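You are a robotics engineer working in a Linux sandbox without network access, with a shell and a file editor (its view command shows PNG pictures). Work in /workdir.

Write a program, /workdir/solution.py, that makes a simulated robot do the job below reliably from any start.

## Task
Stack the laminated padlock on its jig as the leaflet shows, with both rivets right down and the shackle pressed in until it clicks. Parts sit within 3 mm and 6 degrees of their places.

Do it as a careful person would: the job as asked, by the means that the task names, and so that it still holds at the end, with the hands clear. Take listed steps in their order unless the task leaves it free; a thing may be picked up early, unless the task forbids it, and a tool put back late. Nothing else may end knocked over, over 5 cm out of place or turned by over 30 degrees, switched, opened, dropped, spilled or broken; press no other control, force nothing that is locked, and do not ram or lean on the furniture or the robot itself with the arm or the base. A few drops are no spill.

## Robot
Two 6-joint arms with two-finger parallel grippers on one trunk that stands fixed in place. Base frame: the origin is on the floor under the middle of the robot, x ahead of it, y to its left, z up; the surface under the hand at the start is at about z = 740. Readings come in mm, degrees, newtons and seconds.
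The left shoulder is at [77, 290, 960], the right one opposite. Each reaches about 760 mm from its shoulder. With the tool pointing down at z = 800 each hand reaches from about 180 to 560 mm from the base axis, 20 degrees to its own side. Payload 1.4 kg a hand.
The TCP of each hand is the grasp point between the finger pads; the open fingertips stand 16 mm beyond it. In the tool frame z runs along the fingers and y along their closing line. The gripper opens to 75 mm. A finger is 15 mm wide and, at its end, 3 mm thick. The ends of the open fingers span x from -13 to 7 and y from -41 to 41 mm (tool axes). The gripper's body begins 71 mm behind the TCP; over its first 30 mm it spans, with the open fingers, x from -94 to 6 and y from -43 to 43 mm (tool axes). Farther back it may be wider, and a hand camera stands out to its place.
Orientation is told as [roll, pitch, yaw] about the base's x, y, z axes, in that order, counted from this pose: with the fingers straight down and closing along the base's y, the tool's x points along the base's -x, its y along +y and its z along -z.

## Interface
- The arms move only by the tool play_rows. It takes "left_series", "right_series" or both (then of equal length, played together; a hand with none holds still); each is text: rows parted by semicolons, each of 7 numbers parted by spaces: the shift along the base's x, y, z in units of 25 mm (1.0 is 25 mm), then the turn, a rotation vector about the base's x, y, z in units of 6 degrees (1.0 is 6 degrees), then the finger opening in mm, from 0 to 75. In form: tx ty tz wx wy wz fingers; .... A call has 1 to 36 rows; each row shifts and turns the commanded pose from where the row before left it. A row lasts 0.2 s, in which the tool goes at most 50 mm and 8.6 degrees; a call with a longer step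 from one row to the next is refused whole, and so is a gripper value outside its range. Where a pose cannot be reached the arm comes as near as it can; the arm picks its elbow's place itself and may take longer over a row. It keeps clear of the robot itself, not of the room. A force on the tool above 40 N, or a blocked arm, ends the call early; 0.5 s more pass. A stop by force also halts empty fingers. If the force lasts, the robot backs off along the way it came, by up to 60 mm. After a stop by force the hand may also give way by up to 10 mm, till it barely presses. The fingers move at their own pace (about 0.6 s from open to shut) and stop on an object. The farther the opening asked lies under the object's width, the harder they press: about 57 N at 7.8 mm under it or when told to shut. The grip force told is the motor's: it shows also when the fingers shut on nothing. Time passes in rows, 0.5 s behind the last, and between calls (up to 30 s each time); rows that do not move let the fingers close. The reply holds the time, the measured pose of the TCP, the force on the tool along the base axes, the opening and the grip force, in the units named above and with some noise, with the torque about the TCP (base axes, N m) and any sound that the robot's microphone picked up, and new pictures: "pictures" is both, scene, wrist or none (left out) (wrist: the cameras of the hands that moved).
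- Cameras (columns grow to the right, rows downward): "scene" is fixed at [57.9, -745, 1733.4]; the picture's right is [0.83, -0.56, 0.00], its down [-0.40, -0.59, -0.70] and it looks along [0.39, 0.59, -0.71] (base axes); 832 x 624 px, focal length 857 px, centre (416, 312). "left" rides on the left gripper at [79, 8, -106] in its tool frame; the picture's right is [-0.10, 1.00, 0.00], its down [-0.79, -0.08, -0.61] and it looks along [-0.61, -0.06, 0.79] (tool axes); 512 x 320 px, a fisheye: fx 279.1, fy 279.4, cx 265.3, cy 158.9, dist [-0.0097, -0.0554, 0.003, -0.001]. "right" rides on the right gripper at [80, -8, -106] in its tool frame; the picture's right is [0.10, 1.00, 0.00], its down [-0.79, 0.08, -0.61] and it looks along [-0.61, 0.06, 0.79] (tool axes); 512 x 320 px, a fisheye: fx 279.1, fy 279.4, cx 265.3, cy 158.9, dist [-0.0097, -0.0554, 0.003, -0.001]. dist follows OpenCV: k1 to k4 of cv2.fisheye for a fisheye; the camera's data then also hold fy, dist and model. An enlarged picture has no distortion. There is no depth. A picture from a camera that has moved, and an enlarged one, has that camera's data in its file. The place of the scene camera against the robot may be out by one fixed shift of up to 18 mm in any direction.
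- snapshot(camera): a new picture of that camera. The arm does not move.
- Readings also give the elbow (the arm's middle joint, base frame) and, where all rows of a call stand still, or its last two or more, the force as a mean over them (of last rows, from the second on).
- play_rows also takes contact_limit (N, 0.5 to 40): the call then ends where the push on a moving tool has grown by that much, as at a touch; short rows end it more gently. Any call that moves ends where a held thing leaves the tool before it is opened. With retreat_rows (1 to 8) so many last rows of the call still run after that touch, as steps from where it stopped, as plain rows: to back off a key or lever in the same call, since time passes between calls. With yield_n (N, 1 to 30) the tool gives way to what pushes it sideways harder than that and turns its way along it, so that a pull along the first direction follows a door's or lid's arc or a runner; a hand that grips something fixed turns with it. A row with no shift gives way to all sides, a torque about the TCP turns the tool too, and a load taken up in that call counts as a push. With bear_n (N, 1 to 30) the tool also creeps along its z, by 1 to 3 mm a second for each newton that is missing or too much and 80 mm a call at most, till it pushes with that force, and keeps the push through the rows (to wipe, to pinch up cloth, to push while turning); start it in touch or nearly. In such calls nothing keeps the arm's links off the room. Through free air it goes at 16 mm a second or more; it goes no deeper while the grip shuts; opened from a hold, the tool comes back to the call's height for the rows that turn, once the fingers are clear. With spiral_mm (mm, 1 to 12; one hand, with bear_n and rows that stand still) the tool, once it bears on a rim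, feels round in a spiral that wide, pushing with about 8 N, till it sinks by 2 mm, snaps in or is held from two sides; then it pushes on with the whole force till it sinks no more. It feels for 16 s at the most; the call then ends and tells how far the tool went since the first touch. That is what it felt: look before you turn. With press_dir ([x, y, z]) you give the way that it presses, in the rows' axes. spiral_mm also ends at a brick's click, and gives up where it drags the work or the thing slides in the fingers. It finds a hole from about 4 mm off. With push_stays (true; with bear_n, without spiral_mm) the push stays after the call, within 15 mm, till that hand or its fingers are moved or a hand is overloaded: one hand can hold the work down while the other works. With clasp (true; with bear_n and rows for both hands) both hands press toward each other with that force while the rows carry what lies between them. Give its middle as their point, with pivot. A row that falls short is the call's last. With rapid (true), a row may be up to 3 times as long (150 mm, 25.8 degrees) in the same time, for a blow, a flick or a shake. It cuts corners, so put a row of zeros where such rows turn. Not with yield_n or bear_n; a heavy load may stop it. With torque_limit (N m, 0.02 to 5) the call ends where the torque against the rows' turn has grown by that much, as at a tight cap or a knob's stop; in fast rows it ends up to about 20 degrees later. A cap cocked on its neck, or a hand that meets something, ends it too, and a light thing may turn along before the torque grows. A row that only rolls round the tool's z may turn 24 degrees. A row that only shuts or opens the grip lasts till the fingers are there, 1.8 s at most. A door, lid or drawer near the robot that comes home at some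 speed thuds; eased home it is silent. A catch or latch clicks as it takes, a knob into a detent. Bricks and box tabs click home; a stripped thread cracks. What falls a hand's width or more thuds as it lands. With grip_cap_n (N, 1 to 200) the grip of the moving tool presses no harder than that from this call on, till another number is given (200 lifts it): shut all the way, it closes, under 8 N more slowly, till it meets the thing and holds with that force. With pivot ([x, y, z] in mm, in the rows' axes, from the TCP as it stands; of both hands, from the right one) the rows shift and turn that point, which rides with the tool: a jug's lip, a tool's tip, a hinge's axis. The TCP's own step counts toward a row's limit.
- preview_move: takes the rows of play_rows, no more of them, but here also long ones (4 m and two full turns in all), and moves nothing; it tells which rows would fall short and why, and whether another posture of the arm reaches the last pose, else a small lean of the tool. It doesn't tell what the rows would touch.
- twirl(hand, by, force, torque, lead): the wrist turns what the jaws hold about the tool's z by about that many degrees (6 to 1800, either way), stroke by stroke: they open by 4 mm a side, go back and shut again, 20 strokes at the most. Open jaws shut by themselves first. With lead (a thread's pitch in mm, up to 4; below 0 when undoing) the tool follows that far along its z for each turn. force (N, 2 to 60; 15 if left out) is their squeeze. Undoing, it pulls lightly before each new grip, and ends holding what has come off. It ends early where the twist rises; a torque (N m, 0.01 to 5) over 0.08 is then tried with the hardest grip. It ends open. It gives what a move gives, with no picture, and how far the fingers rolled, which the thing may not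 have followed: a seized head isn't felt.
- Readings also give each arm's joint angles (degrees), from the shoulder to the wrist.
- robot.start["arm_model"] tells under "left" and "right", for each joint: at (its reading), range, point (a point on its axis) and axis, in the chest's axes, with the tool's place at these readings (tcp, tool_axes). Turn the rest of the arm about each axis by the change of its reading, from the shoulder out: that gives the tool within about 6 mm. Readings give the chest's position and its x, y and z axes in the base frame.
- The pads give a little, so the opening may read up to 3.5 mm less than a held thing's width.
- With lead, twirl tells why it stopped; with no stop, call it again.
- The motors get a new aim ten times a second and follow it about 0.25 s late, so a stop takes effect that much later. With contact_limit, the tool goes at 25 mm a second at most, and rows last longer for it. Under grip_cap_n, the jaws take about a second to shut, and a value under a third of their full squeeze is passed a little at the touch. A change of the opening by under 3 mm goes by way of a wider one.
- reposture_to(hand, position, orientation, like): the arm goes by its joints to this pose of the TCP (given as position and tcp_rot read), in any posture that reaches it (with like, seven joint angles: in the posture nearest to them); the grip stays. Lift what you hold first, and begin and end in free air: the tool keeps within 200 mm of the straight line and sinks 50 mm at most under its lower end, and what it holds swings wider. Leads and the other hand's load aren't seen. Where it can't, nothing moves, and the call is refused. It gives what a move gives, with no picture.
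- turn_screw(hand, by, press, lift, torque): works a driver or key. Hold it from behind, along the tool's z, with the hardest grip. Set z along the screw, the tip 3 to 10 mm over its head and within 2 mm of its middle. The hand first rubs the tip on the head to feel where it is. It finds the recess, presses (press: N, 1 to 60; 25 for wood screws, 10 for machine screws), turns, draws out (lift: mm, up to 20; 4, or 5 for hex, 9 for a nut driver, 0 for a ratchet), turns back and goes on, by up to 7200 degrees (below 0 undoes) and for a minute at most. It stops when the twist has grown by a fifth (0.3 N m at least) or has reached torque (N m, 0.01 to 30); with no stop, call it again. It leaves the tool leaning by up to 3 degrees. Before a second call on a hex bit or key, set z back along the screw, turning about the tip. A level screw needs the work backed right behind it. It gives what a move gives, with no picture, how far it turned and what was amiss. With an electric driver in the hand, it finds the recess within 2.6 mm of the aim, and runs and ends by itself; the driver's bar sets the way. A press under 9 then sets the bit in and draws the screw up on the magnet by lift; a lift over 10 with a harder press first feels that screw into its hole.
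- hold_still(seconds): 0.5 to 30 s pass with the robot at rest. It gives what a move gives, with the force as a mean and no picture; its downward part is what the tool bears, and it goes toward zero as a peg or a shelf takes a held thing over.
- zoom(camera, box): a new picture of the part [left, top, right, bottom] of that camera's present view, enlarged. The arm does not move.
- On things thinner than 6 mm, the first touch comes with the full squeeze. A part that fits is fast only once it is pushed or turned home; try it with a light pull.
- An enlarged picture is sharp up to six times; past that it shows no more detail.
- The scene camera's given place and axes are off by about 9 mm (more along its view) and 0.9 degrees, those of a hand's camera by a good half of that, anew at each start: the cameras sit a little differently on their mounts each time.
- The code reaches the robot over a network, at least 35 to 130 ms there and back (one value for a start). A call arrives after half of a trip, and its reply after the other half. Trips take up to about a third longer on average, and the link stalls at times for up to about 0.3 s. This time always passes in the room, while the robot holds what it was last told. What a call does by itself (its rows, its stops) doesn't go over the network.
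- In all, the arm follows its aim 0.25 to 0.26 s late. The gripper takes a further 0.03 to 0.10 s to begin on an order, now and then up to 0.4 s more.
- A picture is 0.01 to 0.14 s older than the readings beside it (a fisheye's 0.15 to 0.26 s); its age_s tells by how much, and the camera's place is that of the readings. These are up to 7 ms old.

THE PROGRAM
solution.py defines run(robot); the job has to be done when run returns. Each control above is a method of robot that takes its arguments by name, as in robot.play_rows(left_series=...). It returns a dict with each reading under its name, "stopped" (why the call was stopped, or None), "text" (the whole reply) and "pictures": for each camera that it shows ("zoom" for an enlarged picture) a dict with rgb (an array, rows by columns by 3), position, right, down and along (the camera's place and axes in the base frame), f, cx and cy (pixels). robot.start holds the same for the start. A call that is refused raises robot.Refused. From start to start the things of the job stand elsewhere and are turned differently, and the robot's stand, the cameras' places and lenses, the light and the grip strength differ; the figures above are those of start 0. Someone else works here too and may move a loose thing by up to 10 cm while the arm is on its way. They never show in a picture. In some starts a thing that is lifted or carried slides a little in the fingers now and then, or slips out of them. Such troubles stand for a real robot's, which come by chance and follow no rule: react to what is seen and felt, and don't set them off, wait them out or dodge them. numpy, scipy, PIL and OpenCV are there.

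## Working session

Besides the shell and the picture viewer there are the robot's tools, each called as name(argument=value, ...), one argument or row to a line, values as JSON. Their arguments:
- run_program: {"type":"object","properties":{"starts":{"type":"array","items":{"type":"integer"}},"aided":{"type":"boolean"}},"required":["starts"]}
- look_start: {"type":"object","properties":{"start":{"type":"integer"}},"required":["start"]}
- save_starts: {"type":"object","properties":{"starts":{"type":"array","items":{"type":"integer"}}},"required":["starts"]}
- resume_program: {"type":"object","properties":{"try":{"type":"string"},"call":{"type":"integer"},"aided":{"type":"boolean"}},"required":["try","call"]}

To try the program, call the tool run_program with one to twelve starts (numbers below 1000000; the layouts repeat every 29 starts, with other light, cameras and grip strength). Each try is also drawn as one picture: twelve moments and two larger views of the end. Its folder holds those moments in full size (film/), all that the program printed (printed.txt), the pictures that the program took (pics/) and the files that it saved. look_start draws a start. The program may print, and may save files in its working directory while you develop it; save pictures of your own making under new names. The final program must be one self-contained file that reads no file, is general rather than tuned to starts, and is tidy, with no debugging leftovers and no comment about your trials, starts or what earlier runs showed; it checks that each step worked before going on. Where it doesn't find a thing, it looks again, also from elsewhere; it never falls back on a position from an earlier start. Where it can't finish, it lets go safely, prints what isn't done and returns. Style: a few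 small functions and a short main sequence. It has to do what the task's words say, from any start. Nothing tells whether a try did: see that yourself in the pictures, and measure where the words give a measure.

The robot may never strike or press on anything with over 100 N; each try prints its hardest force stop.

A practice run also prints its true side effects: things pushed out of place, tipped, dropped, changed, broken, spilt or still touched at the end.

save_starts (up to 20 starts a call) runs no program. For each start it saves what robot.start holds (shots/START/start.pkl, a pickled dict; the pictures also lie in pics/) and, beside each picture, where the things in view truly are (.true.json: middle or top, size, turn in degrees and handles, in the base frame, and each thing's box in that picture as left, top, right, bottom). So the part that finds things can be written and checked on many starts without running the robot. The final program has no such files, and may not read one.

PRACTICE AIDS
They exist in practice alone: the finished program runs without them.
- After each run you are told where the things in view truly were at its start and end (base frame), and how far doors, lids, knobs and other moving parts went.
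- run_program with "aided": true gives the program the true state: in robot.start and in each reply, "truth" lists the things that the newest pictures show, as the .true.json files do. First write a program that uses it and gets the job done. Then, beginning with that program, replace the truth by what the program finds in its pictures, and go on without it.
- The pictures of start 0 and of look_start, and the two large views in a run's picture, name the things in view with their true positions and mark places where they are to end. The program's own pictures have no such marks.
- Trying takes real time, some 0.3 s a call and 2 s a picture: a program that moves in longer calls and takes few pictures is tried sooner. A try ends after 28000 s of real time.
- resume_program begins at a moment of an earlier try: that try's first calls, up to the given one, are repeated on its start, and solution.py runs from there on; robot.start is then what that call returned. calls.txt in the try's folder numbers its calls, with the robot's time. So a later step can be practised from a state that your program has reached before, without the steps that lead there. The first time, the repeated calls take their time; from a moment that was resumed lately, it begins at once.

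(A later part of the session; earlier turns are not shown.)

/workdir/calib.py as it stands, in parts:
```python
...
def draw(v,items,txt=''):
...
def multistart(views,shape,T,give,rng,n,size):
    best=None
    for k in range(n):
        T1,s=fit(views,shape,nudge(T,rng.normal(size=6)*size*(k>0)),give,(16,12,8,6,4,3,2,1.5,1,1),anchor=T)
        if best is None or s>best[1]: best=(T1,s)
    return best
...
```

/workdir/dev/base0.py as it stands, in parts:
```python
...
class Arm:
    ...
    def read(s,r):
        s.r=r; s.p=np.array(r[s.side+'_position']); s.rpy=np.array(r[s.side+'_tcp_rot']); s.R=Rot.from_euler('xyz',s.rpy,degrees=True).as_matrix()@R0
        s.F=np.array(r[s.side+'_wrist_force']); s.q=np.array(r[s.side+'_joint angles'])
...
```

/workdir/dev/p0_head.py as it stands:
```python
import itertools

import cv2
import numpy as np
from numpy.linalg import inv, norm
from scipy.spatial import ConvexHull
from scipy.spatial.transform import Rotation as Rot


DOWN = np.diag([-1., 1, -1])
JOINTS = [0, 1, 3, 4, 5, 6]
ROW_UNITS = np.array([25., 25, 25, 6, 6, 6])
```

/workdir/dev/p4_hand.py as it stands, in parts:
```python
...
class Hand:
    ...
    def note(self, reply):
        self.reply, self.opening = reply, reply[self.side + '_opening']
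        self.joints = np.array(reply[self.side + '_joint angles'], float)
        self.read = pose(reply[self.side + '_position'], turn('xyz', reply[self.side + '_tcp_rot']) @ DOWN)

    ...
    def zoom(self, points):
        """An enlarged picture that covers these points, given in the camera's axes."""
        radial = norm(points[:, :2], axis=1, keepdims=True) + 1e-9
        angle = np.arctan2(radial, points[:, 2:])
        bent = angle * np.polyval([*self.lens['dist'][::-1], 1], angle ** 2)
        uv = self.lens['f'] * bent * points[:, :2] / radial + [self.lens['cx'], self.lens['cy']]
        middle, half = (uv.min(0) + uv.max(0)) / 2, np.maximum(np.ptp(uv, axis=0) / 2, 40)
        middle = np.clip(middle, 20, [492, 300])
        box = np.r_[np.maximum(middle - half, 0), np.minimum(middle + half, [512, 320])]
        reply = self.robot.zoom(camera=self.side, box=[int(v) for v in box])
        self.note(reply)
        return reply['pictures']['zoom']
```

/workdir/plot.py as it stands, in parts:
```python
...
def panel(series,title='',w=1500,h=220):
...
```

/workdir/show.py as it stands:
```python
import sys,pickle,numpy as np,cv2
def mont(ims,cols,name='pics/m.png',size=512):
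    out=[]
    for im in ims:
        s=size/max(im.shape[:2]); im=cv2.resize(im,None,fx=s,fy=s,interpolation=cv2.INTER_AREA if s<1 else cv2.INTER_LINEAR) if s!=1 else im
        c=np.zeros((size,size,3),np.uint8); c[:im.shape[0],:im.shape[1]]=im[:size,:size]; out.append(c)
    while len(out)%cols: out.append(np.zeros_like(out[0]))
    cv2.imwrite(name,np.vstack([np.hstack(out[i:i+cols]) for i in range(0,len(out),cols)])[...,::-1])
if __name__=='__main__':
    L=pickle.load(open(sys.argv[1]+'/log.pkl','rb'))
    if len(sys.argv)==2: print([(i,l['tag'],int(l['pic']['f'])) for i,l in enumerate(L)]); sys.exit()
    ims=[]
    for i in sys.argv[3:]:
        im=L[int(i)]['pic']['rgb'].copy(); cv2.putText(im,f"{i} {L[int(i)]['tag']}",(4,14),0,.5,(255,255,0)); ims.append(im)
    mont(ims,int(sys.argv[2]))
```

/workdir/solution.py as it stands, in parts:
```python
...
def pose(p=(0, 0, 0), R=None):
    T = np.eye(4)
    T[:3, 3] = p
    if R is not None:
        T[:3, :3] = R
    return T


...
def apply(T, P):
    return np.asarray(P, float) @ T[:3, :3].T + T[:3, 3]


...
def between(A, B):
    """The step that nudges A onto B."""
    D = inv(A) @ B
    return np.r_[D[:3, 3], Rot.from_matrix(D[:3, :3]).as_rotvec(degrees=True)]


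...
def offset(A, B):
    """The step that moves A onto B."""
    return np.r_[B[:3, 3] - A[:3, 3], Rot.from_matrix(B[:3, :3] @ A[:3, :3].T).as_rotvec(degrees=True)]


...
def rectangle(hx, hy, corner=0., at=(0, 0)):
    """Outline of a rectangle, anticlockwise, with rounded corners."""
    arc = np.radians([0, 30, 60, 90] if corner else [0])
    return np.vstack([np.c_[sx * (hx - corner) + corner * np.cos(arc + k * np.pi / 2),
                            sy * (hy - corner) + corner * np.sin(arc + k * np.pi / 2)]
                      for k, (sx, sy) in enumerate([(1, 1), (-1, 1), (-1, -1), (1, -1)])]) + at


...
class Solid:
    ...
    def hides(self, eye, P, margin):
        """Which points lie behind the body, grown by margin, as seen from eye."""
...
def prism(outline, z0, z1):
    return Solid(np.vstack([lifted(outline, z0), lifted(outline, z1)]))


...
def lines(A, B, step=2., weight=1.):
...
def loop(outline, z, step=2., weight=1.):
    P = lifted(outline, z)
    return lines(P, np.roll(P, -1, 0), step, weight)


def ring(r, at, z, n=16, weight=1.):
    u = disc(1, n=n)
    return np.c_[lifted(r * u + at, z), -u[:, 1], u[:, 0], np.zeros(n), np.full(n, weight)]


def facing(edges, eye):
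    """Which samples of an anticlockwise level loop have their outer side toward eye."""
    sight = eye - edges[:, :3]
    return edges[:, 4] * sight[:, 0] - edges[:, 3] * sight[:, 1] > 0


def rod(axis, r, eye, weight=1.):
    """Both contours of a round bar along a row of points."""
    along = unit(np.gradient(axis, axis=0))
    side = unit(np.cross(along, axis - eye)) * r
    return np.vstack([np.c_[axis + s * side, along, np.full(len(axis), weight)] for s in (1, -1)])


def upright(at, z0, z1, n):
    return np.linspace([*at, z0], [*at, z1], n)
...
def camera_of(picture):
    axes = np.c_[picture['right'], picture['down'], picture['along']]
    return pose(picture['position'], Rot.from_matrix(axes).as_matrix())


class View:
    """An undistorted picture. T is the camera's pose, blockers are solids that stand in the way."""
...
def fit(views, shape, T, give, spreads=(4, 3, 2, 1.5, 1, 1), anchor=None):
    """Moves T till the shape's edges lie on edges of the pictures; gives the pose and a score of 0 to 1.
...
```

run_program(
  starts=[10,11,12,13],
)

```text
start 10: the program crashed; ended at 0 s after 1 calls; force stops 0; side effects: none; picture: runs/010_start10/film.png
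truly, at the start (base frame, mm): keyhole plate middle [462.0, 70.0, 760.0], turned -90.0 degrees; core plate middle [462.0, 166.0, 760.0], turned -90.0 degrees; core plate middle [590.0, 70.0, 760.0], turned -90.0 degrees; core plate middle [523.0, 164.0, 760.0], turned -84.0 degrees; latch plate middle [590.0, 166.0, 760.0], turned -90.0 degrees; shackle plate middle [526.0, 70.0, 760.0], turned -90.0 degrees; lock cylinder middle [516.0, -168.0, 758.0], turned -61.0 degrees; locking bar middle [476.0, -207.0, 760.0], turned -90.0 degrees; rivet middle [476.0, -255.0, 765.0], turned -90.0 degrees; rivet middle [524.0, -255.0, 765.0], turned -90.0 degrees; shackle middle [562.0, -184.0, 780.0], turned -90.0 degrees; lock case middle [458.0, -384.0, 761.0], turned -86.0 degrees; dead bolt middle [536.0, -374.0, 757.0], turned -90.0 degrees; cover plate middle [608.0, -384.0, 759.0], turned -90.0 degrees; bolt keep middle [536.0, -458.0, 758.0], turned -90.0 degrees
truly, at the end (base frame, mm): keyhole plate middle [462.0, 70.0, 760.0], turned -90.0 degrees; core plate middle [462.0, 166.0, 760.0], turned -90.0 degrees; core plate middle [590.0, 70.0, 760.0], turned -90.0 degrees; core plate middle [523.0, 164.0, 760.0], turned -84.0 degrees; latch plate middle [590.0, 166.0, 760.0], turned -90.0 degrees; shackle plate middle [526.0, 70.0, 760.0], turned -90.0 degrees; lock cylinder middle [516.0, -168.0, 758.0], turned -61.0 degrees; locking bar middle [476.0, -207.0, 760.0], turned -90.0 degrees; rivet middle [476.0, -255.0, 765.0], turned -90.0 degrees; rivet middle [524.0, -255.0, 765.0], turned -90.0 degrees; shackle middle [562.0, -184.0, 780.0], turned -90.0 degrees; lock case middle [458.0, -384.0, 761.0], turned -86.0 degrees; dead bolt middle [536.0,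 -374.0, 757.0], turned -90.0 degrees; cover plate middle [608.0, -384.0, 759.0], turned -90.0 degrees; bolt keep middle [536.0, -458.0, 758.0], turned -90.0 degrees
Traceback (most recent call last):
  File "solution.py", line 322, in run
    shot(H,apply(H.read,[[6,y,z] for y in (-65,65) for z in (-30,30)]),'self')
    ~~~~^^^^^^^^^^^^^^^^^^^^^^^^^^^^^^^^^^^^^^^^^^^^^^^^^^^^^^^^^^^^^^^^^^^^^^
  File "solution.py", line 317, in shot
    p=H.zoom(apply(inv(H.read@H.mount),np.array(pts,float))); LOG.append(dict(tag=tag,pic=p,read=H.read,aim=H.aim,q=H.joints,side=H.side,g=H.opening))
  File "solution.py", line 311, in zoom
    self.note(reply)
    ~~~~~~~~~^^^^^^^
  File "solution.py", line 274, in note
    self.reply, self.opening = reply, reply[self.side + '_opening']
                                      ~~~~~^^^^^^^^^^^^^^^^^^^^^^^^
KeyError: 'left_opening'

start 11: the program crashed; ended at 0 s after 1 calls; force stops 0; side effects: none; picture: runs/010_start11/film.png
truly, at the start (base frame, mm): keyhole plate middle [461.0, 61.0, 760.0], turned -93.0 degrees; core plate middle [464.0, 153.0, 760.0], turned -86.0 degrees; core plate middle [590.0, 70.0, 760.0], turned -90.0 degrees; core plate middle [525.0, 162.0, 760.0], turned -87.0 degrees; latch plate middle [587.0, 155.0, 760.0], turned -90.0 degrees; shackle plate middle [526.0, 70.0, 760.0], turned -90.0 degrees; lock cylinder middle [514.0, -159.0, 758.0], turned -91.0 degrees; locking bar middle [521.0, -207.0, 750.0], turned -84.0 degrees; rivet middle [476.0, -255.0, 765.0], turned -90.0 degrees; rivet middle [524.0, -255.0, 765.0], turned -90.0 degrees; shackle middle [562.0, -184.0, 780.0], turned -90.0 degrees; lock case middle [458.0, -384.0, 761.0], turned -86.0 degrees; dead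 bolt middle [536.0, -374.0, 757.0], turned -90.0 degrees; bolt keep middle [536.0, -458.0, 758.0], turned -90.0 degrees; cover plate middle [608.0, -384.0, 759.0], turned -90.0 degrees
truly, at the end (base frame, mm): keyhole plate middle [461.0, 61.0, 760.0], turned -93.0 degrees; core plate middle [464.0, 153.0, 760.0], turned -86.0 degrees; core plate middle [590.0, 70.0, 760.0], turned -90.0 degrees; core plate middle [525.0, 162.0, 760.0], turned -87.0 degrees; latch plate middle [587.0, 155.0, 760.0], turned -90.0 degrees; shackle plate middle [526.0, 70.0, 760.0], turned -90.0 degrees; lock cylinder middle [514.0, -159.0, 758.0], turned -91.0 degrees; locking bar middle [521.0, -207.0, 750.0], turned -84.0 degrees; rivet middle [476.0, -255.0, 765.0], turned -90.0 degrees; rivet middle [524.0, -255.0, 765.0], turned -90.0 degrees; shackle middle [562.0, -184.0, 780.0], turned -90.0 degrees; lock case middle [458.0, -384.0, 761.0], turned -86.0 degrees; dead bolt middle [536.0, -374.0, 757.0], turned -90.0 degrees; bolt keep middle [536.0, -458.0, 758.0], turned -90.0 degrees; cover plate middle [608.0, -384.0, 759.0], turned -90.0 degrees
Traceback (most recent call last):
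  File "solution.py", line 322, in run
    shot(H,apply(H.read,[[6,y,z] for y in (-65,65) for z in (-30,30)]),'self')
    ~~~~^^^^^^^^^^^^^^^^^^^^^^^^^^^^^^^^^^^^^^^^^^^^^^^^^^^^^^^^^^^^^^^^^^^^^^
  File "solution.py", line 317, in shot
    p=H.zoom(apply(inv(H.read@H.mount),np.array(pts,float))); LOG.append(dict(tag=tag,pic=p,read=H.read,aim=H.aim,q=H.joints,side=H.side,g=H.opening))
  File "solution.py", line 311, in zoom
    self.note(reply)
    ~~~~~~~~~^^^^^^^
  File "solution.py", line 274, in note
    self.reply, self.opening = reply, reply[self.side + '_opening']
                                      ~~~~~^^^^^^^^^^^^^^^^^^^^^^^^
KeyError: 'left_opening'

start 12: the program crashed; ended at 0 s after 1 calls; force stops 0; side effects: none; picture: runs/010_start12/film.png
truly, at the start (base frame, mm): keyhole plate middle [462.0, 70.0, 760.0], turned -90.0 degrees; core plate middle [462.0, 166.0, 760.0], turned -90.0 degrees; core plate middle [590.0, 75.0, 760.0], turned -86.0 degrees; core plate middle [526.0, 166.0, 760.0], turned -90.0 degrees; latch plate middle [590.0, 166.0, 760.0], turned -90.0 degrees; shackle plate middle [526.0, 80.0, 760.0], turned -88.0 degrees; lock cylinder middle [490.0, -169.0, 758.0], turned -72.0 degrees; locking bar middle [490.0, -207.0, 750.0], turned -90.0 degrees; rivet middle [476.0, -255.0, 765.0], turned -90.0 degrees; rivet middle [524.0, -255.0, 765.0], turned -90.0 degrees; shackle middle [562.0, -184.0, 780.0], turned -90.0 degrees; lock case middle [458.0, -384.0, 761.0], turned -86.0 degrees; dead bolt middle [536.0, -374.0, 757.0], turned -90.0 degrees
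truly, at the end (base frame, mm): keyhole plate middle [462.0, 70.0, 760.0], turned -90.0 degrees; core plate middle [462.0, 166.0, 760.0], turned -90.0 degrees; core plate middle [590.0, 75.0, 760.0], turned -86.0 degrees; core plate middle [526.0, 166.0, 760.0], turned -90.0 degrees; latch plate middle [590.0, 166.0, 760.0], turned -90.0 degrees; shackle plate middle [526.0, 80.0, 760.0], turned -88.0 degrees; lock cylinder middle [490.0, -169.0, 758.0], turned -72.0 degrees; locking bar middle [490.0, -207.0, 750.0], turned -90.0 degrees; rivet middle [476.0, -255.0, 765.0], turned -90.0 degrees; rivet middle [524.0, -255.0, 765.0], turned -90.0 degrees; shackle middle [562.0, -184.0, 780.0], turned -90.0 degrees; lock case middle [458.0, -384.0, 761.0], turned -86.0 degrees; dead bolt middle [536.0, -374.0, 757.0], turned -90.0 degrees
Traceback (most recent call last):
  File "solution.py", line 322, in run
    shot(H,apply(H.read,[[6,y,z] for y in (-65,65) for z in (-30,30)]),'self')
    ~~~~^^^^^^^^^^^^^^^^^^^^^^^^^^^^^^^^^^^^^^^^^^^^^^^^^^^^^^^^^^^^^^^^^^^^^^
  File "solution.py", line 317, in shot
    p=H.zoom(apply(inv(H.read@H.mount),np.array(pts,float))); LOG.append(dict(tag=tag,pic=p,read=H.read,aim=H.aim,q=H.joints,side=H.side,g=H.opening))
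  File "solution.py", line 311, in zoom
    self.note(reply)
    ~~~~~~~~~^^^^^^^
  File "solution.py", line 274, in note
    self.reply, self.opening = reply, reply[self.side + '_opening']
                                      ~~~~~^^^^^^^^^^^^^^^^^^^^^^^^
KeyError: 'left_opening'

start 13: the program crashed; ended at 0 s after 1 calls; force stops 0; side effects: none; picture: runs/010_start13/film.png
truly, at the start (base frame, mm): keyhole plate middle [465.0, 83.0, 760.0], turned -91.0 degrees; core plate middle [462.0, 166.0, 760.0], turned -90.0 degrees; core plate middle [587.0, 72.0, 760.0], turned -89.0 degrees; core plate middle [525.0, 160.0, 760.0], turned -93.0 degrees; latch plate middle [590.0, 166.0, 760.0], turned -90.0 degrees; shackle plate middle [526.0, 70.0, 760.0], turned -90.0 degrees; lock cylinder middle [491.0, -164.0, 758.0], turned -68.0 degrees; locking bar middle [514.0, -217.0, 750.0], turned -93.0 degrees; rivet middle [476.0, -255.0, 765.0], turned -90.0 degrees; rivet middle [524.0, -255.0, 765.0], turned -90.0 degrees; shackle middle [562.0, -184.0, 780.0], turned -90.0 degrees; lock case middle [458.0, -384.0, 761.0], turned -86.0 degrees; dead bolt middle [536.0, -374.0, 757.0], turned -90.0 degrees; cover plate middle [608.0, -384.0, 759.0], turned -90.0 degrees; bolt keep middle [536.0, -458.0, 758.0], turned -90.0 degrees
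truly, at the end (base frame, mm): keyhole plate middle [465.0, 83.0, 760.0], turned -91.0 degrees; core plate middle [462.0, 166.0, 760.0], turned -90.0 degrees; core plate middle [587.0, 72.0, 760.0], turned -89.0 degrees; core plate middle [525.0, 160.0, 760.0], turned -93.0 degrees; latch plate middle [590.0, 166.0, 760.0], turned -90.0 degrees; shackle plate middle [526.0, 70.0, 760.0], turned -90.0 degrees; lock cylinder middle [491.0, -164.0, 758.0], turned -68.0 degrees; locking bar middle [514.0, -217.0, 750.0], turned -93.0 degrees; rivet middle [476.0, -255.0, 765.0], turned -90.0 degrees; rivet middle [524.0, -255.0, 765.0], turned -90.0 degrees; shackle middle [562.0, -184.0, 780.0], turned -90.0 degrees; lock case middle [458.0, -384.0, 761.0], turned -86.0 degrees; dead bolt middle [536.0, -374.0, 757.0], turned -90.0 degrees; cover plate middle [608.0, -384.0, 759.0], turned -90.0 degrees; bolt keep middle [536.0, -458.0, 758.0], turned -90.0 degrees
Traceback (most recent call last):
  File "solution.py", line 322, in run
    shot(H,apply(H.read,[[6,y,z] for y in (-65,65) for z in (-30,30)]),'self')
    ~~~~^^^^^^^^^^^^^^^^^^^^^^^^^^^^^^^^^^^^^^^^^^^^^^^^^^^^^^^^^^^^^^^^^^^^^^
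  File "solution.py", line 317, in shot
    p=H.zoom(apply(inv(H.read@H.mount),np.array(pts,float))); LOG.append(dict(tag=tag,pic=p,read=H.read,aim=H.aim,q=H.joints,side=H.side,g=H.opening))
  File "solution.py", line 311, in zoom
    self.note(reply)
    ~~~~~~~~~^^^^^^^
  File "solution.py", line 274, in note
    self.reply, self.opening = reply, reply[self.side + '_opening']
                                      ~~~~~^^^^^^^^^^^^^^^^^^^^^^^^
KeyError: 'left_opening'
```

```bash
cd /workdir && python - <<'E'
s=open('dev/p4_hand.py').read()
s=s.replace('''        reply = self.robot.zoom(camera=self.side, box=[int(v) for v in box])
        self.note(reply)
        return reply['pictures']['zoom']
''','''        return self.robot.zoom(camera=self.side, box=[int(v) for v in box])['pictures']['zoom']
''')
open('dev/p4_hand.py','w').write(s)
E
cat dev/p0_head.py dev/p1_geom.py dev/p2_fit.py dev/p4_hand.py dev/e6.py > solution.py
```

```text
(no output)
```

run_program(
  starts=[10,11,12],
)

```text
start 10: the program ran to its end; ended at 294 s after 382 calls; force stops 0; side effects: none; picture: runs/011_start10/film.png
truly, at the start (base frame, mm): keyhole plate middle [462.0, 70.0, 760.0], turned -90.0 degrees; core plate middle [462.0, 166.0, 760.0], turned -90.0 degrees; core plate middle [590.0, 70.0, 760.0], turned -90.0 degrees; core plate middle [523.0, 164.0, 760.0], turned -84.0 degrees; latch plate middle [590.0, 166.0, 760.0], turned -90.0 degrees; shackle plate middle [526.0, 70.0, 760.0], turned -90.0 degrees; lock cylinder middle [516.0, -168.0, 758.0], turned -61.0 degrees; locking bar middle [476.0, -207.0, 760.0], turned -90.0 degrees; rivet middle [476.0, -255.0, 765.0], turned -90.0 degrees; rivet middle [524.0, -255.0, 765.0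], turned -90.0 degrees; shackle middle [562.0, -184.0, 780.0], turned -90.0 degrees; lock case middle [458.0, -384.0, 761.0], turned -86.0 degrees; dead bolt middle [536.0, -374.0, 757.0], turned -90.0 degrees; cover plate middle [608.0, -384.0, 759.0], turned -90.0 degrees; bolt keep middle [536.0, -458.0, 758.0], turned -90.0 degrees
truly, at the end (base frame, mm): keyhole plate middle [462.0, 70.0, 760.0], turned -90.0 degrees; core plate middle [462.0, 166.0, 760.0], turned -90.0 degrees; core plate middle [590.0, 70.0, 760.0], turned -90.0 degrees; core plate middle [523.0, 164.0, 760.0], turned -84.0 degrees; latch plate middle [590.0, 166.0, 760.0], turned -90.0 degrees; shackle plate middle [526.0, 70.0, 760.0], turned -90.0 degrees; lock cylinder middle [516.0, -168.0, 758.0], turned -61.0 degrees; locking bar middle [476.0, -207.0, 760.0], turned -90.0 degrees; rivet middle [476.0, -255.0, 765.0], turned -90.0 degrees; rivet middle [524.0, -255.0, 765.0], turned -90.0 degrees; shackle middle [562.0, -184.0, 780.0], turned -90.0 degrees; lock case middle [458.0, -384.0, 761.0], turned -86.0 degrees; dead bolt middle [536.0, -374.0, 757.0], turned -90.0 degrees; cover plate middle [608.0, -384.0, 759.0], turned -90.0 degrees; bolt keep middle [536.0, -458.0, 758.0], turned -90.0 degrees; padlock leaflet middle [780.0, 43.0, 873.0], turned -85.0 degrees

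start 11: the program ran to its end; ended at 286 s after 382 calls; force stops 0; side effects: none; picture: runs/011_start11/film.png
truly, at the start (base frame, mm): keyhole plate middle [461.0, 61.0, 760.0], turned -93.0 degrees; core plate middle [464.0, 153.0, 760.0], turned -86.0 degrees; core plate middle [590.0, 70.0, 760.0], turned -90.0 degrees; core plate middle [525.0, 162.0, 760.0], turned -87.0 degrees; latch plate middle [587.0, 155.0, 760.0], turned -90.0 degrees; shackle plate middle [526.0, 70.0, 760.0], turned -90.0 degrees; lock cylinder middle [514.0, -159.0, 758.0], turned -91.0 degrees; locking bar middle [521.0, -207.0, 750.0], turned -84.0 degrees; rivet middle [476.0, -255.0, 765.0], turned -90.0 degrees; rivet middle [524.0, -255.0, 765.0], turned -90.0 degrees; shackle middle [562.0, -184.0, 780.0], turned -90.0 degrees; lock case middle [458.0, -384.0, 761.0], turned -86.0 degrees; dead bolt middle [536.0, -374.0, 757.0], turned -90.0 degrees; bolt keep middle [536.0, -458.0, 758.0], turned -90.0 degrees; cover plate middle [608.0, -384.0, 759.0], turned -90.0 degrees
truly, at the end (base frame, mm): keyhole plate middle [461.0, 61.0, 760.0], turned -93.0 degrees; core plate middle [464.0, 153.0, 760.0], turned -86.0 degrees; core plate middle [590.0, 70.0, 760.0], turned -90.0 degrees; core plate middle [525.0, 162.0, 760.0], turned -87.0 degrees; latch plate middle [587.0, 155.0, 760.0], turned -90.0 degrees; shackle plate middle [526.0, 70.0, 760.0], turned -90.0 degrees; lock cylinder middle [514.0, -159.0, 758.0], turned -91.0 degrees; locking bar middle [521.0, -207.0, 750.0], turned -84.0 degrees; rivet middle [476.0, -255.0, 765.0], turned -90.0 degrees; rivet middle [524.0, -255.0, 765.0], turned -90.0 degrees; shackle middle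 [562.0, -184.0, 780.0], turned -90.0 degrees; lock case middle [458.0, -384.0, 761.0], turned -86.0 degrees; dead bolt middle [536.0, -374.0, 757.0], turned -90.0 degrees; cover plate middle [608.0, -384.0, 759.0], turned -90.0 degrees; bolt keep middle [536.0, -458.0, 758.0], turned -90.0 degrees; padlock leaflet middle [803.0, -89.0, 873.0], turned -85.0 degrees

start 12: the program crashed; ended at 162 s after 201 calls; force stops 1, the hardest at 40 N; side effects: none; picture: runs/011_start12/film.png
truly, at the start (base frame, mm): keyhole plate middle [462.0, 70.0, 760.0], turned -90.0 degrees; core plate middle [462.0, 166.0, 760.0], turned -90.0 degrees; core plate middle [590.0, 75.0, 760.0], turned -86.0 degrees; core plate middle [526.0, 166.0, 760.0], turned -90.0 degrees; latch plate middle [590.0, 166.0, 760.0], turned -90.0 degrees; shackle plate middle [526.0, 80.0, 760.0], turned -88.0 degrees; lock cylinder middle [490.0, -169.0, 758.0], turned -72.0 degrees; locking bar middle [490.0, -207.0, 750.0], turned -90.0 degrees; rivet middle [476.0, -255.0, 765.0], turned -90.0 degrees; rivet middle [524.0, -255.0, 765.0], turned -90.0 degrees; shackle middle [562.0, -184.0, 780.0], turned -90.0 degrees; lock case middle [458.0, -384.0, 761.0], turned -86.0 degrees; dead bolt middle [536.0, -374.0, 757.0], turned -90.0 degrees
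truly, at the end (base frame, mm): keyhole plate middle [462.0, 70.0, 760.0], turned -90.0 degrees; core plate middle [462.0, 166.0, 760.0], turned -90.0 degrees; core plate middle [590.0, 75.0, 760.0], turned -86.0 degrees; core plate middle [526.0, 166.0, 760.0], turned -90.0 degrees; latch plate middle [590.0, 166.0, 760.0], turned -90.0 degrees; shackle plate middle [526.0, 80.0, 760.0], turned -88.0 degrees; lock cylinder middle [490.0, -169.0, 758.0], turned -72.0 degrees; locking bar middle [490.0, -207.0, 750.0], turned -90.0 degrees; rivet middle [476.0, -255.0, 765.0], turned -90.0 degrees; shackle middle [562.0, -184.0, 780.0], turned -90.0 degrees; lock case middle [458.0, -384.0, 761.0], turned -86.0 degrees; dead bolt middle [536.0, -374.0, 757.0], turned -90.0 degrees; cover plate middle [608.0, -384.0, 759.0], turned -90.0 degrees; bolt keep middle [536.0, -458.0, 758.0], turned -90.0 degrees; padlock leaflet middle [744.0, -72.0, 873.0], turned -95.0 degrees
Traceback (most recent call last):
  File "solution.py", line 334, in run
    H.play([moved(H.read,J@u)]); D.append(dict(side=H.side,u=u,prev=prev,dq=np.linalg.solve(J,offset(before,H.read)),J=J,F=H.reply[H.side+'_wrist_force'],read=H.read))
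    ~~~~~~^^^^^^^^^^^^^^^^^^^^^
  File "solution.py", line 294, in play
    self.note(self.robot.play_rows(**{self.side + '_series': ';'.join(rows)}, **options))
              ~~~~~~~~~~~~~~~~~~~~^^^^^^^^^^^^^^^^^^^^^^^^^^^^^^^^^^^^^^^^^^^^^^^^^^^^^^
Refused: row 1 steps farther than a row can; nothing moved
```

```bash
cd /workdir && tail -5 runs/011_start12/calls.txt; ls runs/011_start12/pics | tail -4
```

```text
196 155.3 s play_rows
197 156.2 s play_rows
198 157.0 s play_rows
199 160.3 s play_rows
200 161.4 s play_rows
204_zoom.json
204_zoom.png
214_zoom.json
214_zoom.png
```

View /workdir/runs/011_start12/film.png

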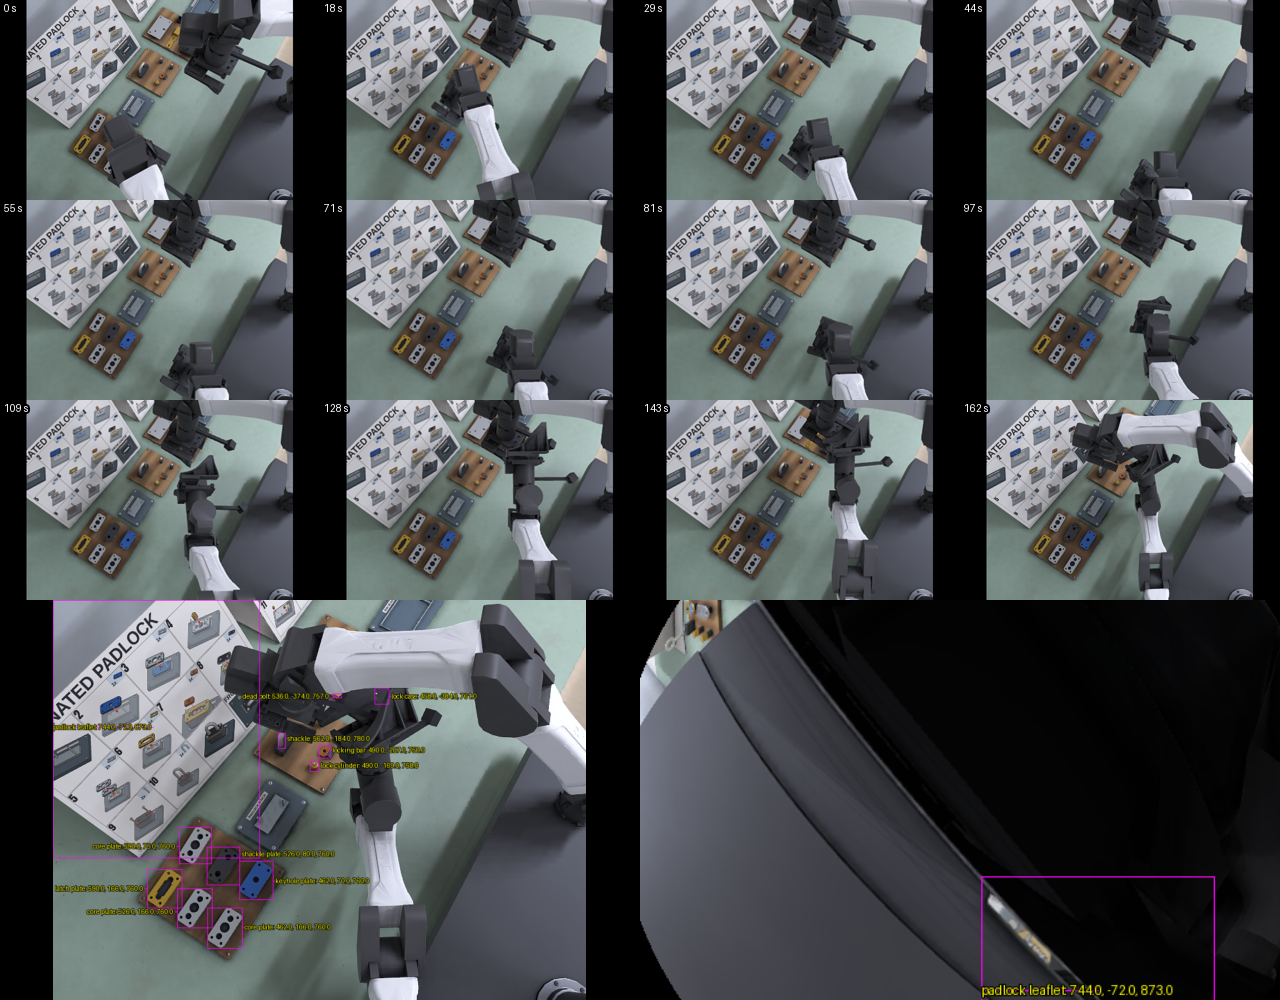

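```bash
cd /workdir && cat > an5.py <<'E'
import pickle,numpy as np,plot,sys
from solution import *
np.set_printoptions(precision=2,suppress=True,linewidth=200)
ps=[]
for s in (10,11):
    D,M=pickle.load(open(f'runs/011_start{s}/d.pkl','rb')); L=pickle.load(open(f'runs/011_start{s}/log.pkl','rb'))
    for l in L:
        if l['tag']=='survey': print(l['side'],offset(l['aim'],l['read']),l['q'])
    for side in ('left','right'):
        d=[x for x in D if x['side']==side]; u=np.array([x['u'] for x in d]); dq=np.array([x['dq'] for x in d])
        print(s,side,'mean u',u.mean(0),np.array([x['read'][:3,3] for x in d])[::40].ravel())
        if s==10: ps.append(np.vstack([plot.panel([(u[:,j],dq[:,j],0)],f'{side} {j}',w=700,h=240) for j in range(6)]))
cv2.imwrite('pics/p.png',np.hstack(ps))
E
python an5.py
```

```text
left [-19.6   3.3   9.5  -0.1  -0.5  -0. ] [29.8 52.2  0.  39.3 88.  90.2 29.8]
right [-1.3  0.1  3.8  0.3 -0.3 -0.2] [19.8 48.7  0.  49.4 81.5 89.8 20. ]
10 left mean u [-0.17 -0.09  0.38 -0.34  0.1  -0.29] [ 472.6  -42.6  857.3  170.1  -26.8  891.1  108.7 -100.   889.6   95.1 -135.1 1018.9]
10 right mean u [ 0.03  0.03 -0.52  0.32  0.05  0.03] [495.7 -46.4 835.4 494.4 -47.4 823.8 463.8 -61.9 803.  466.1 -69.4 779.5]
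left [-20.    2.6   9.7  -0.4  -0.6   0.1] [29.8 51.9  0.  39.8 87.6 89.9 29.9]
right [ 0.8 -0.5  2.6  0.2 -0.6  0. ] [19.7 48.9  0.  49.2 81.2 90.  19.7]
11 left mean u [-0.17  0.07  0.43 -0.35 -0.12 -0.29] [ 472.4  -44.3  860.4  163.   -59.   892.5  173.3 -199.9 1093.8  145.8  -37.2  992.8]
11 right mean u [-0.01 -0.25 -0.06  0.12  0.   -0.03] [498.8 -45.6 837.9 497.9 -47.7 825.5 490.8 -45.  824.3 503.8 -44.7 818.3]
```

View /workdir/pics/p.png

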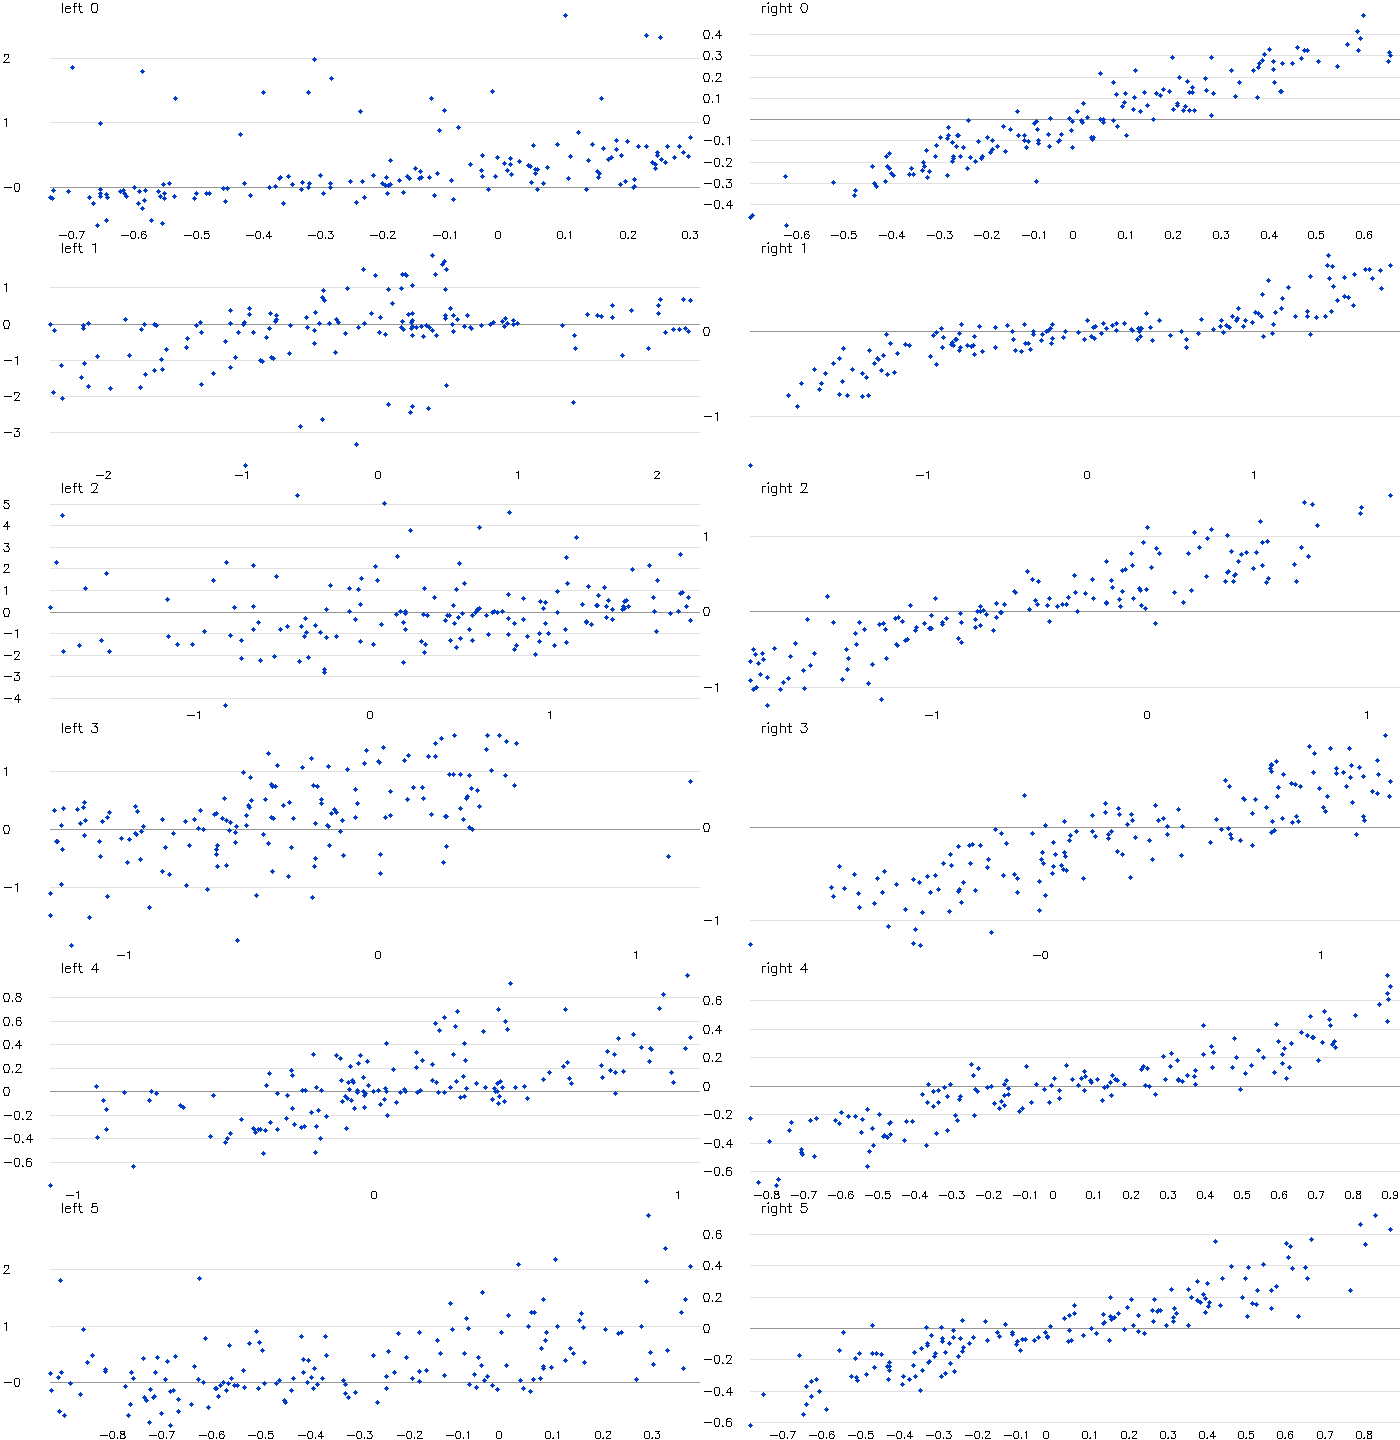

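```bash
cd /workdir && ls -l --time-style=full-iso runs/011_start1?/calls.txt runs/011_start1?/solution.py | cut -c30- && cat > dev/p3_shapes.py <<'E'


# ---------------------------------------------------------------- what things look like
# A shape is a function that gives the edge samples which can be seen from a point, all in the thing's own axes.

def joined(*shapes):
    return lambda eye: np.vstack([shape(eye) if callable(shape) else shape for shape in shapes])


def placed(shape, T):
    def edges(eye):
        rows = shape(apply(inv(T), eye))
        return np.c_[apply(T, rows[:, :3]), rows[:, 3:6] @ T[:3, :3].T, rows[:, 6]]
    return edges


def behind(shape, solids, margin=-.4):
    def edges(eye):
        rows = shape(eye)
        for solid in solids:
            rows = rows[~solid.hides(eye, rows[:, :3], margin)]
        return rows
    return edges


def front(edges):
    return lambda eye: edges[facing(edges, eye)]


def block(outline, z0, z1, step=2.):
    return joined(loop(outline, z1, step), front(loop(outline, z0, step)))


def shaft(r, at, z0, z1, n=10):
    return lambda eye: rod(upright(at, z0, z1, n), r, eye)


def can(r, at, z0, z1):
    return joined(ring(r, at, z1, 20), front(ring(r, at, z0, 20)), shaft(r, at, z0 + 1, z1 - 1, 8))


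def board(hx, hy, thickness):
    screws = [ring(3.5, at, .9, 12) for at in rectangle(hx - 6.8, hy - 6.8)]
    return joined(block(rectangle(hx, hy), -thickness, 0, 3.), *screws)


def plate(*holes):
    return joined(block(PLATE, 0, 5), *[ring(2.43, at, 5, 12) for at in rectangle(9.5, 25)], *holes)


def fingers(opening):
    def one(side):
        def line(a, b, n):
            a, b = [np.array([x, side * (opening / 2 + y), z]) for x, y, z in (a, b)]
            return lines(a, b, norm(b - a) / n)
        return np.vstack([line((6, 2.99, 14.5), (6.2, 7.52, -11.4), 16), line((6.2, 7.52, -11.4), (6.5, 19.3, -40), 20),
                          line((6, 1.1, 16), (6, 2.1, 16), 3), line((4, 0, 15.8), (-4.5, 0, 15.8), 5),
                          line((-5.9, 0, 15.8), (-29.2, 0, -15), 24)])
    return joined(one(1), one(-1))


PLATE = rectangle(16.5, 32, 7)
PINS = [(9.5, 25), (-9.5, -25)]
PEDESTAL = 6.2
JIG = joined(board(43.8, 57.8, 9.1), block(rectangle(15, 36), 0, PEDESTAL), loop(rectangle(4.6, 31.3, at=(33.5, 0)), 0),
             *[shaft(2, at, 10, 38, 12) for at in PINS])
E
cat > an6.py <<'E'
exec(open('calib.py').read()); exec(open('dev/p3_shapes.py').read())
import plot
rng=np.random.default_rng(0); ims=[]
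for s in (10,11):
    L=pickle.load(open(f'runs/011_start{s}/log.pkl','rb'))
    R=[l for l in L if l['side']=='right']
    vs=[View(l['pic']) for l in R[:3]]; M0=inv(R[3]['read'])@camera_of(R[3]['pic'])
    for v in vs: v.T=M0
    T,sc=multistart(vs[:1],fingers(75),pose(),[6]*3+[.35]*3,rng,12,[6,6,6,0,0,0]); T1,sc1=fit(vs,fingers(75),T,[6]*3+[.35]*3,(8,5,3,2,1.5,1,1),anchor=pose()); print(sc,between(pose(),T),sc1,between(pose(),T1))
    ims+=[draw(v,[(fingers(75),T1)]) for v in vs]
    M=inv(T1)@M0; J=None
    shape=behind(JIG,[prism(rectangle(15,36),0,6.2)])
    for l in R[4:]:
        v=View(l['pic']); read=v.T@inv(M0); v.T=read@M
        if J is None: J,sc=multistart([v],shape,pose([505,-45,750]),[20]*3+[5]*3,rng,20,[6,6,4,1,1,1]); J0=pose([503,-45,750]); ims.append(draw(v,[(shape,J)]))
        J,sc=fit([v],shape,J,[20]*3+[5]*3,(6,4,3,2,1.5,1,1))
        true=J0@inv(J)@read
        print(round(sc,2),read[:3,3],offset(read,true),offset(l['read'],read)[:3])
mont(ims,4,size=450)
E
python an6.py
```

```text
2 1970-01-01 00:00:00.000000000 +0000 runs/011_start10/calls.txt
3 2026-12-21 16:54:12.454511808 +0000 runs/011_start10/solution.py
7 1970-01-01 00:00:00.000000000 +0000 runs/011_start11/calls.txt
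3 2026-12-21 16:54:08.820217091 +0000 runs/011_start11/solution.py
7 1970-01-01 00:00:00.000000000 +0000 runs/011_start12/calls.txt
3 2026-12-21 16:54:09.230778762 +0000 runs/011_start12/solution.py
0.7563908419901204 [-4.77 -1.    3.68 -0.16  0.19  0.2 ] 0.7575725711415773 [-4.63 -0.94  3.95 -0.23  0.67  0.36]
0.81 [495.36 -46.69 835.71] [-3.46  4.49  1.36 -1.41 -2.05  0.54] [-0.34 -0.29  0.31]
0.35 [503.9  -48.12 832.38] [ 3.87  4.31  0.99 -0.12  2.92  1.53] [-0.2  -0.12  0.38]
0.81 [504.31 -42.62 833.13] [-4.52  5.61  1.69 -1.43 -2.08  0.64] [ 0.11 -0.12  0.53]
0.82 [500.99 -39.   837.63] [-4.07  5.21  0.96 -1.47 -2.06  0.56] [-0.11 -0.3   0.73]
0.8 [499.38 -46.73 835.57] [-4.18  5.44  1.45 -1.47 -2.02  0.65] [ 0.08 -0.63  0.37]
0.82 [494.26 -47.61 824.19] [-4.62  6.53  1.19 -1.48 -1.95  0.82] [-0.14 -0.21  0.39]
0.36 [508.97 -37.66 846.89] [-1.05  7.41 -1.68 -2.18 -0.9   0.56] [ 0.57 -0.36  0.89]
0.81 [495.72 -44.1  839.02] [-4.16  6.9   3.42 -1.28 -2.11  0.74] [-0.68 -0.1  -0.18]
0.8 [507.4  -47.89 844.37] [-4.96  7.54  1.68 -1.37 -2.08  0.75] [-0.1  -0.49  0.47]
0.79 [480.67 -58.9  818.73] [-2.89  4.09  1.54 -1.51 -2.01  0.55] [-0.43 -0.1   0.63]
0.37 [464.26 -61.95 803.24] [ 3.28  3.02 -2.22 -1.26 -0.42  1.02] [ 0.46 -0.05  0.24]
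0.7 [459.32 -71.65 804.53] [-2.92  4.63  1.59 -1.49 -1.91  0.83] [-0.08 -0.25  0.33]
0.69 [464.35 -66.68 793.91] [-3.82  5.76  1.26 -1.49 -1.84  0.83] [-0.25 -0.58  0.21]
0.73 [465.84 -62.36 799.09] [-3.25  4.74  1.28 -1.48 -1.9   0.62] [ 0.14 -0.46  0.49]
0.74 [470.35 -61.58 798.58] [-3.24  3.91  1.6  -1.49 -1.84  0.54] [-0.15  0.12  0.48]
0.49 [466.32 -70.08 780.18] [-5.57  4.31 -0.45 -1.31 -3.59  1.09] [ 0.22 -0.68  0.68]
0.51 [466.6  -67.   780.24] [-5.04  6.07  2.83 -1.44 -2.56  0.91] [-0.6  -0.2   0.04]
0.7 [477.81 -65.26 781.79] [-4.41  6.67  2.02 -1.25 -1.7   0.91] [-0.09 -0.06  0.59]
0.77 [492.72 -58.89 794.54] [-4.17  4.57  1.54 -1.43 -1.6   0.61] [ 0.12 -0.59  0.24]
0.74 [492.42 -52.07 788.31] [-3.45  4.15  2.19 -1.43 -1.73  0.38] [-0.18 -0.37  0.01]
0.7204120931767931 [ 2.1  -1.16  1.29 -0.12  0.27  0.06] 0.693911300014497 [ 2.16 -1.2   1.87 -0.17  0.67  0.07]
0.76 [498.54 -46.04 838.02] [-2.47 -7.48 -5.24 -3.07  2.95  0.73] [-0.26 -0.44  0.12]
0.35 [509.28 -44.25 839.35] [-3.9  -4.88 -7.5  -3.9   1.58  0.59] [ 0.88 -0.05  1.35]
0.75 [503.11 -41.15 831.76] [-3.55 -5.86 -5.33 -3.12  2.95  0.88] [-0.09 -0.15  0.26]
0.75 [499.71 -38.89 836.1 ] [-2.72 -7.48 -6.6  -3.14  2.97  0.68] [ 0.11 -0.39  0.3 ]
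0.76 [502.07 -45.27 840.48] [-4.16 -6.7  -6.27 -3.17  3.12  0.86] [ 0.07 -0.07  0.18]
0.75 [498.05 -47.72 825.84] [-3.63 -6.26 -5.44 -3.09  3.06  0.9 ] [ 0.15 -0.02  0.34]
0.74 [512.7  -37.91 846.73] [-4.31 -4.44 -7.41 -3.08  3.03  1.05] [-0.4  -0.41  0.33]
0.76 [497.87 -42.72 840.94] [-3.01 -7.19 -4.98 -3.04  2.99  0.76] [-0.13 -0.12  0.04]
0.75 [512.4  -38.92 854.06] [-3.94 -4.87 -6.56 -2.95  3.05  0.9 ] [-0.4  -0.02 -0.34]
0.41 [489.69 -53.68 829.88] [-10.85  -6.77  -6.23  -3.41  -1.54   0.37] [-0.01 -0.48  0.18]
0.74 [490.68 -44.91 824.32] [-3.62 -7.15 -6.93 -3.17  3.11  0.81] [-0.12  0.09  0.02]
0.37 [489.37 -48.51 828.16] [-3.23 -4.95 -3.55 -3.41  3.7   0.43] [-1.83 -0.01 -0.14]
0.75 [500.29 -41.71 822.05] [-3.75 -6.37 -4.7  -3.15  3.04  0.92] [ 0.29 -0.31  0.05]
0.76 [499.1  -40.18 828.53] [-2.66 -7.56 -4.43 -3.14  3.07  0.58] [-0.4  -0.18 -0.17]
0.76 [501.33 -40.31 828.67] [-2.71 -7.62 -5.23 -3.14  3.01  0.73] [-0.27 -0.11  0.17]
0.74 [503.91 -45.08 818.53] [-3.19 -6.97 -5.61 -3.02  3.08  0.75] [ 0.11 -0.38  0.23]
0.74 [501.51 -44.34 816.89] [-3.81 -5.81 -5.76 -3.04  3.08  0.93] [ 0.01 -0.64  0.29]
0.75 [503.25 -49.26 820.12] [-4.21 -5.   -4.87 -2.99  3.05  1.01] [-0.15 -0.16  0.12]
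0.29 [512.39 -46.08 836.58] [-7.07 -4.36  1.72 -3.7   4.11  0.65] [0.99 0.22 1.48]
0.76 [501.54 -46.06 826.83] [-2.8  -7.59 -5.78 -3.08  3.04  0.72] [-0.06 -0.36  0.13]
```

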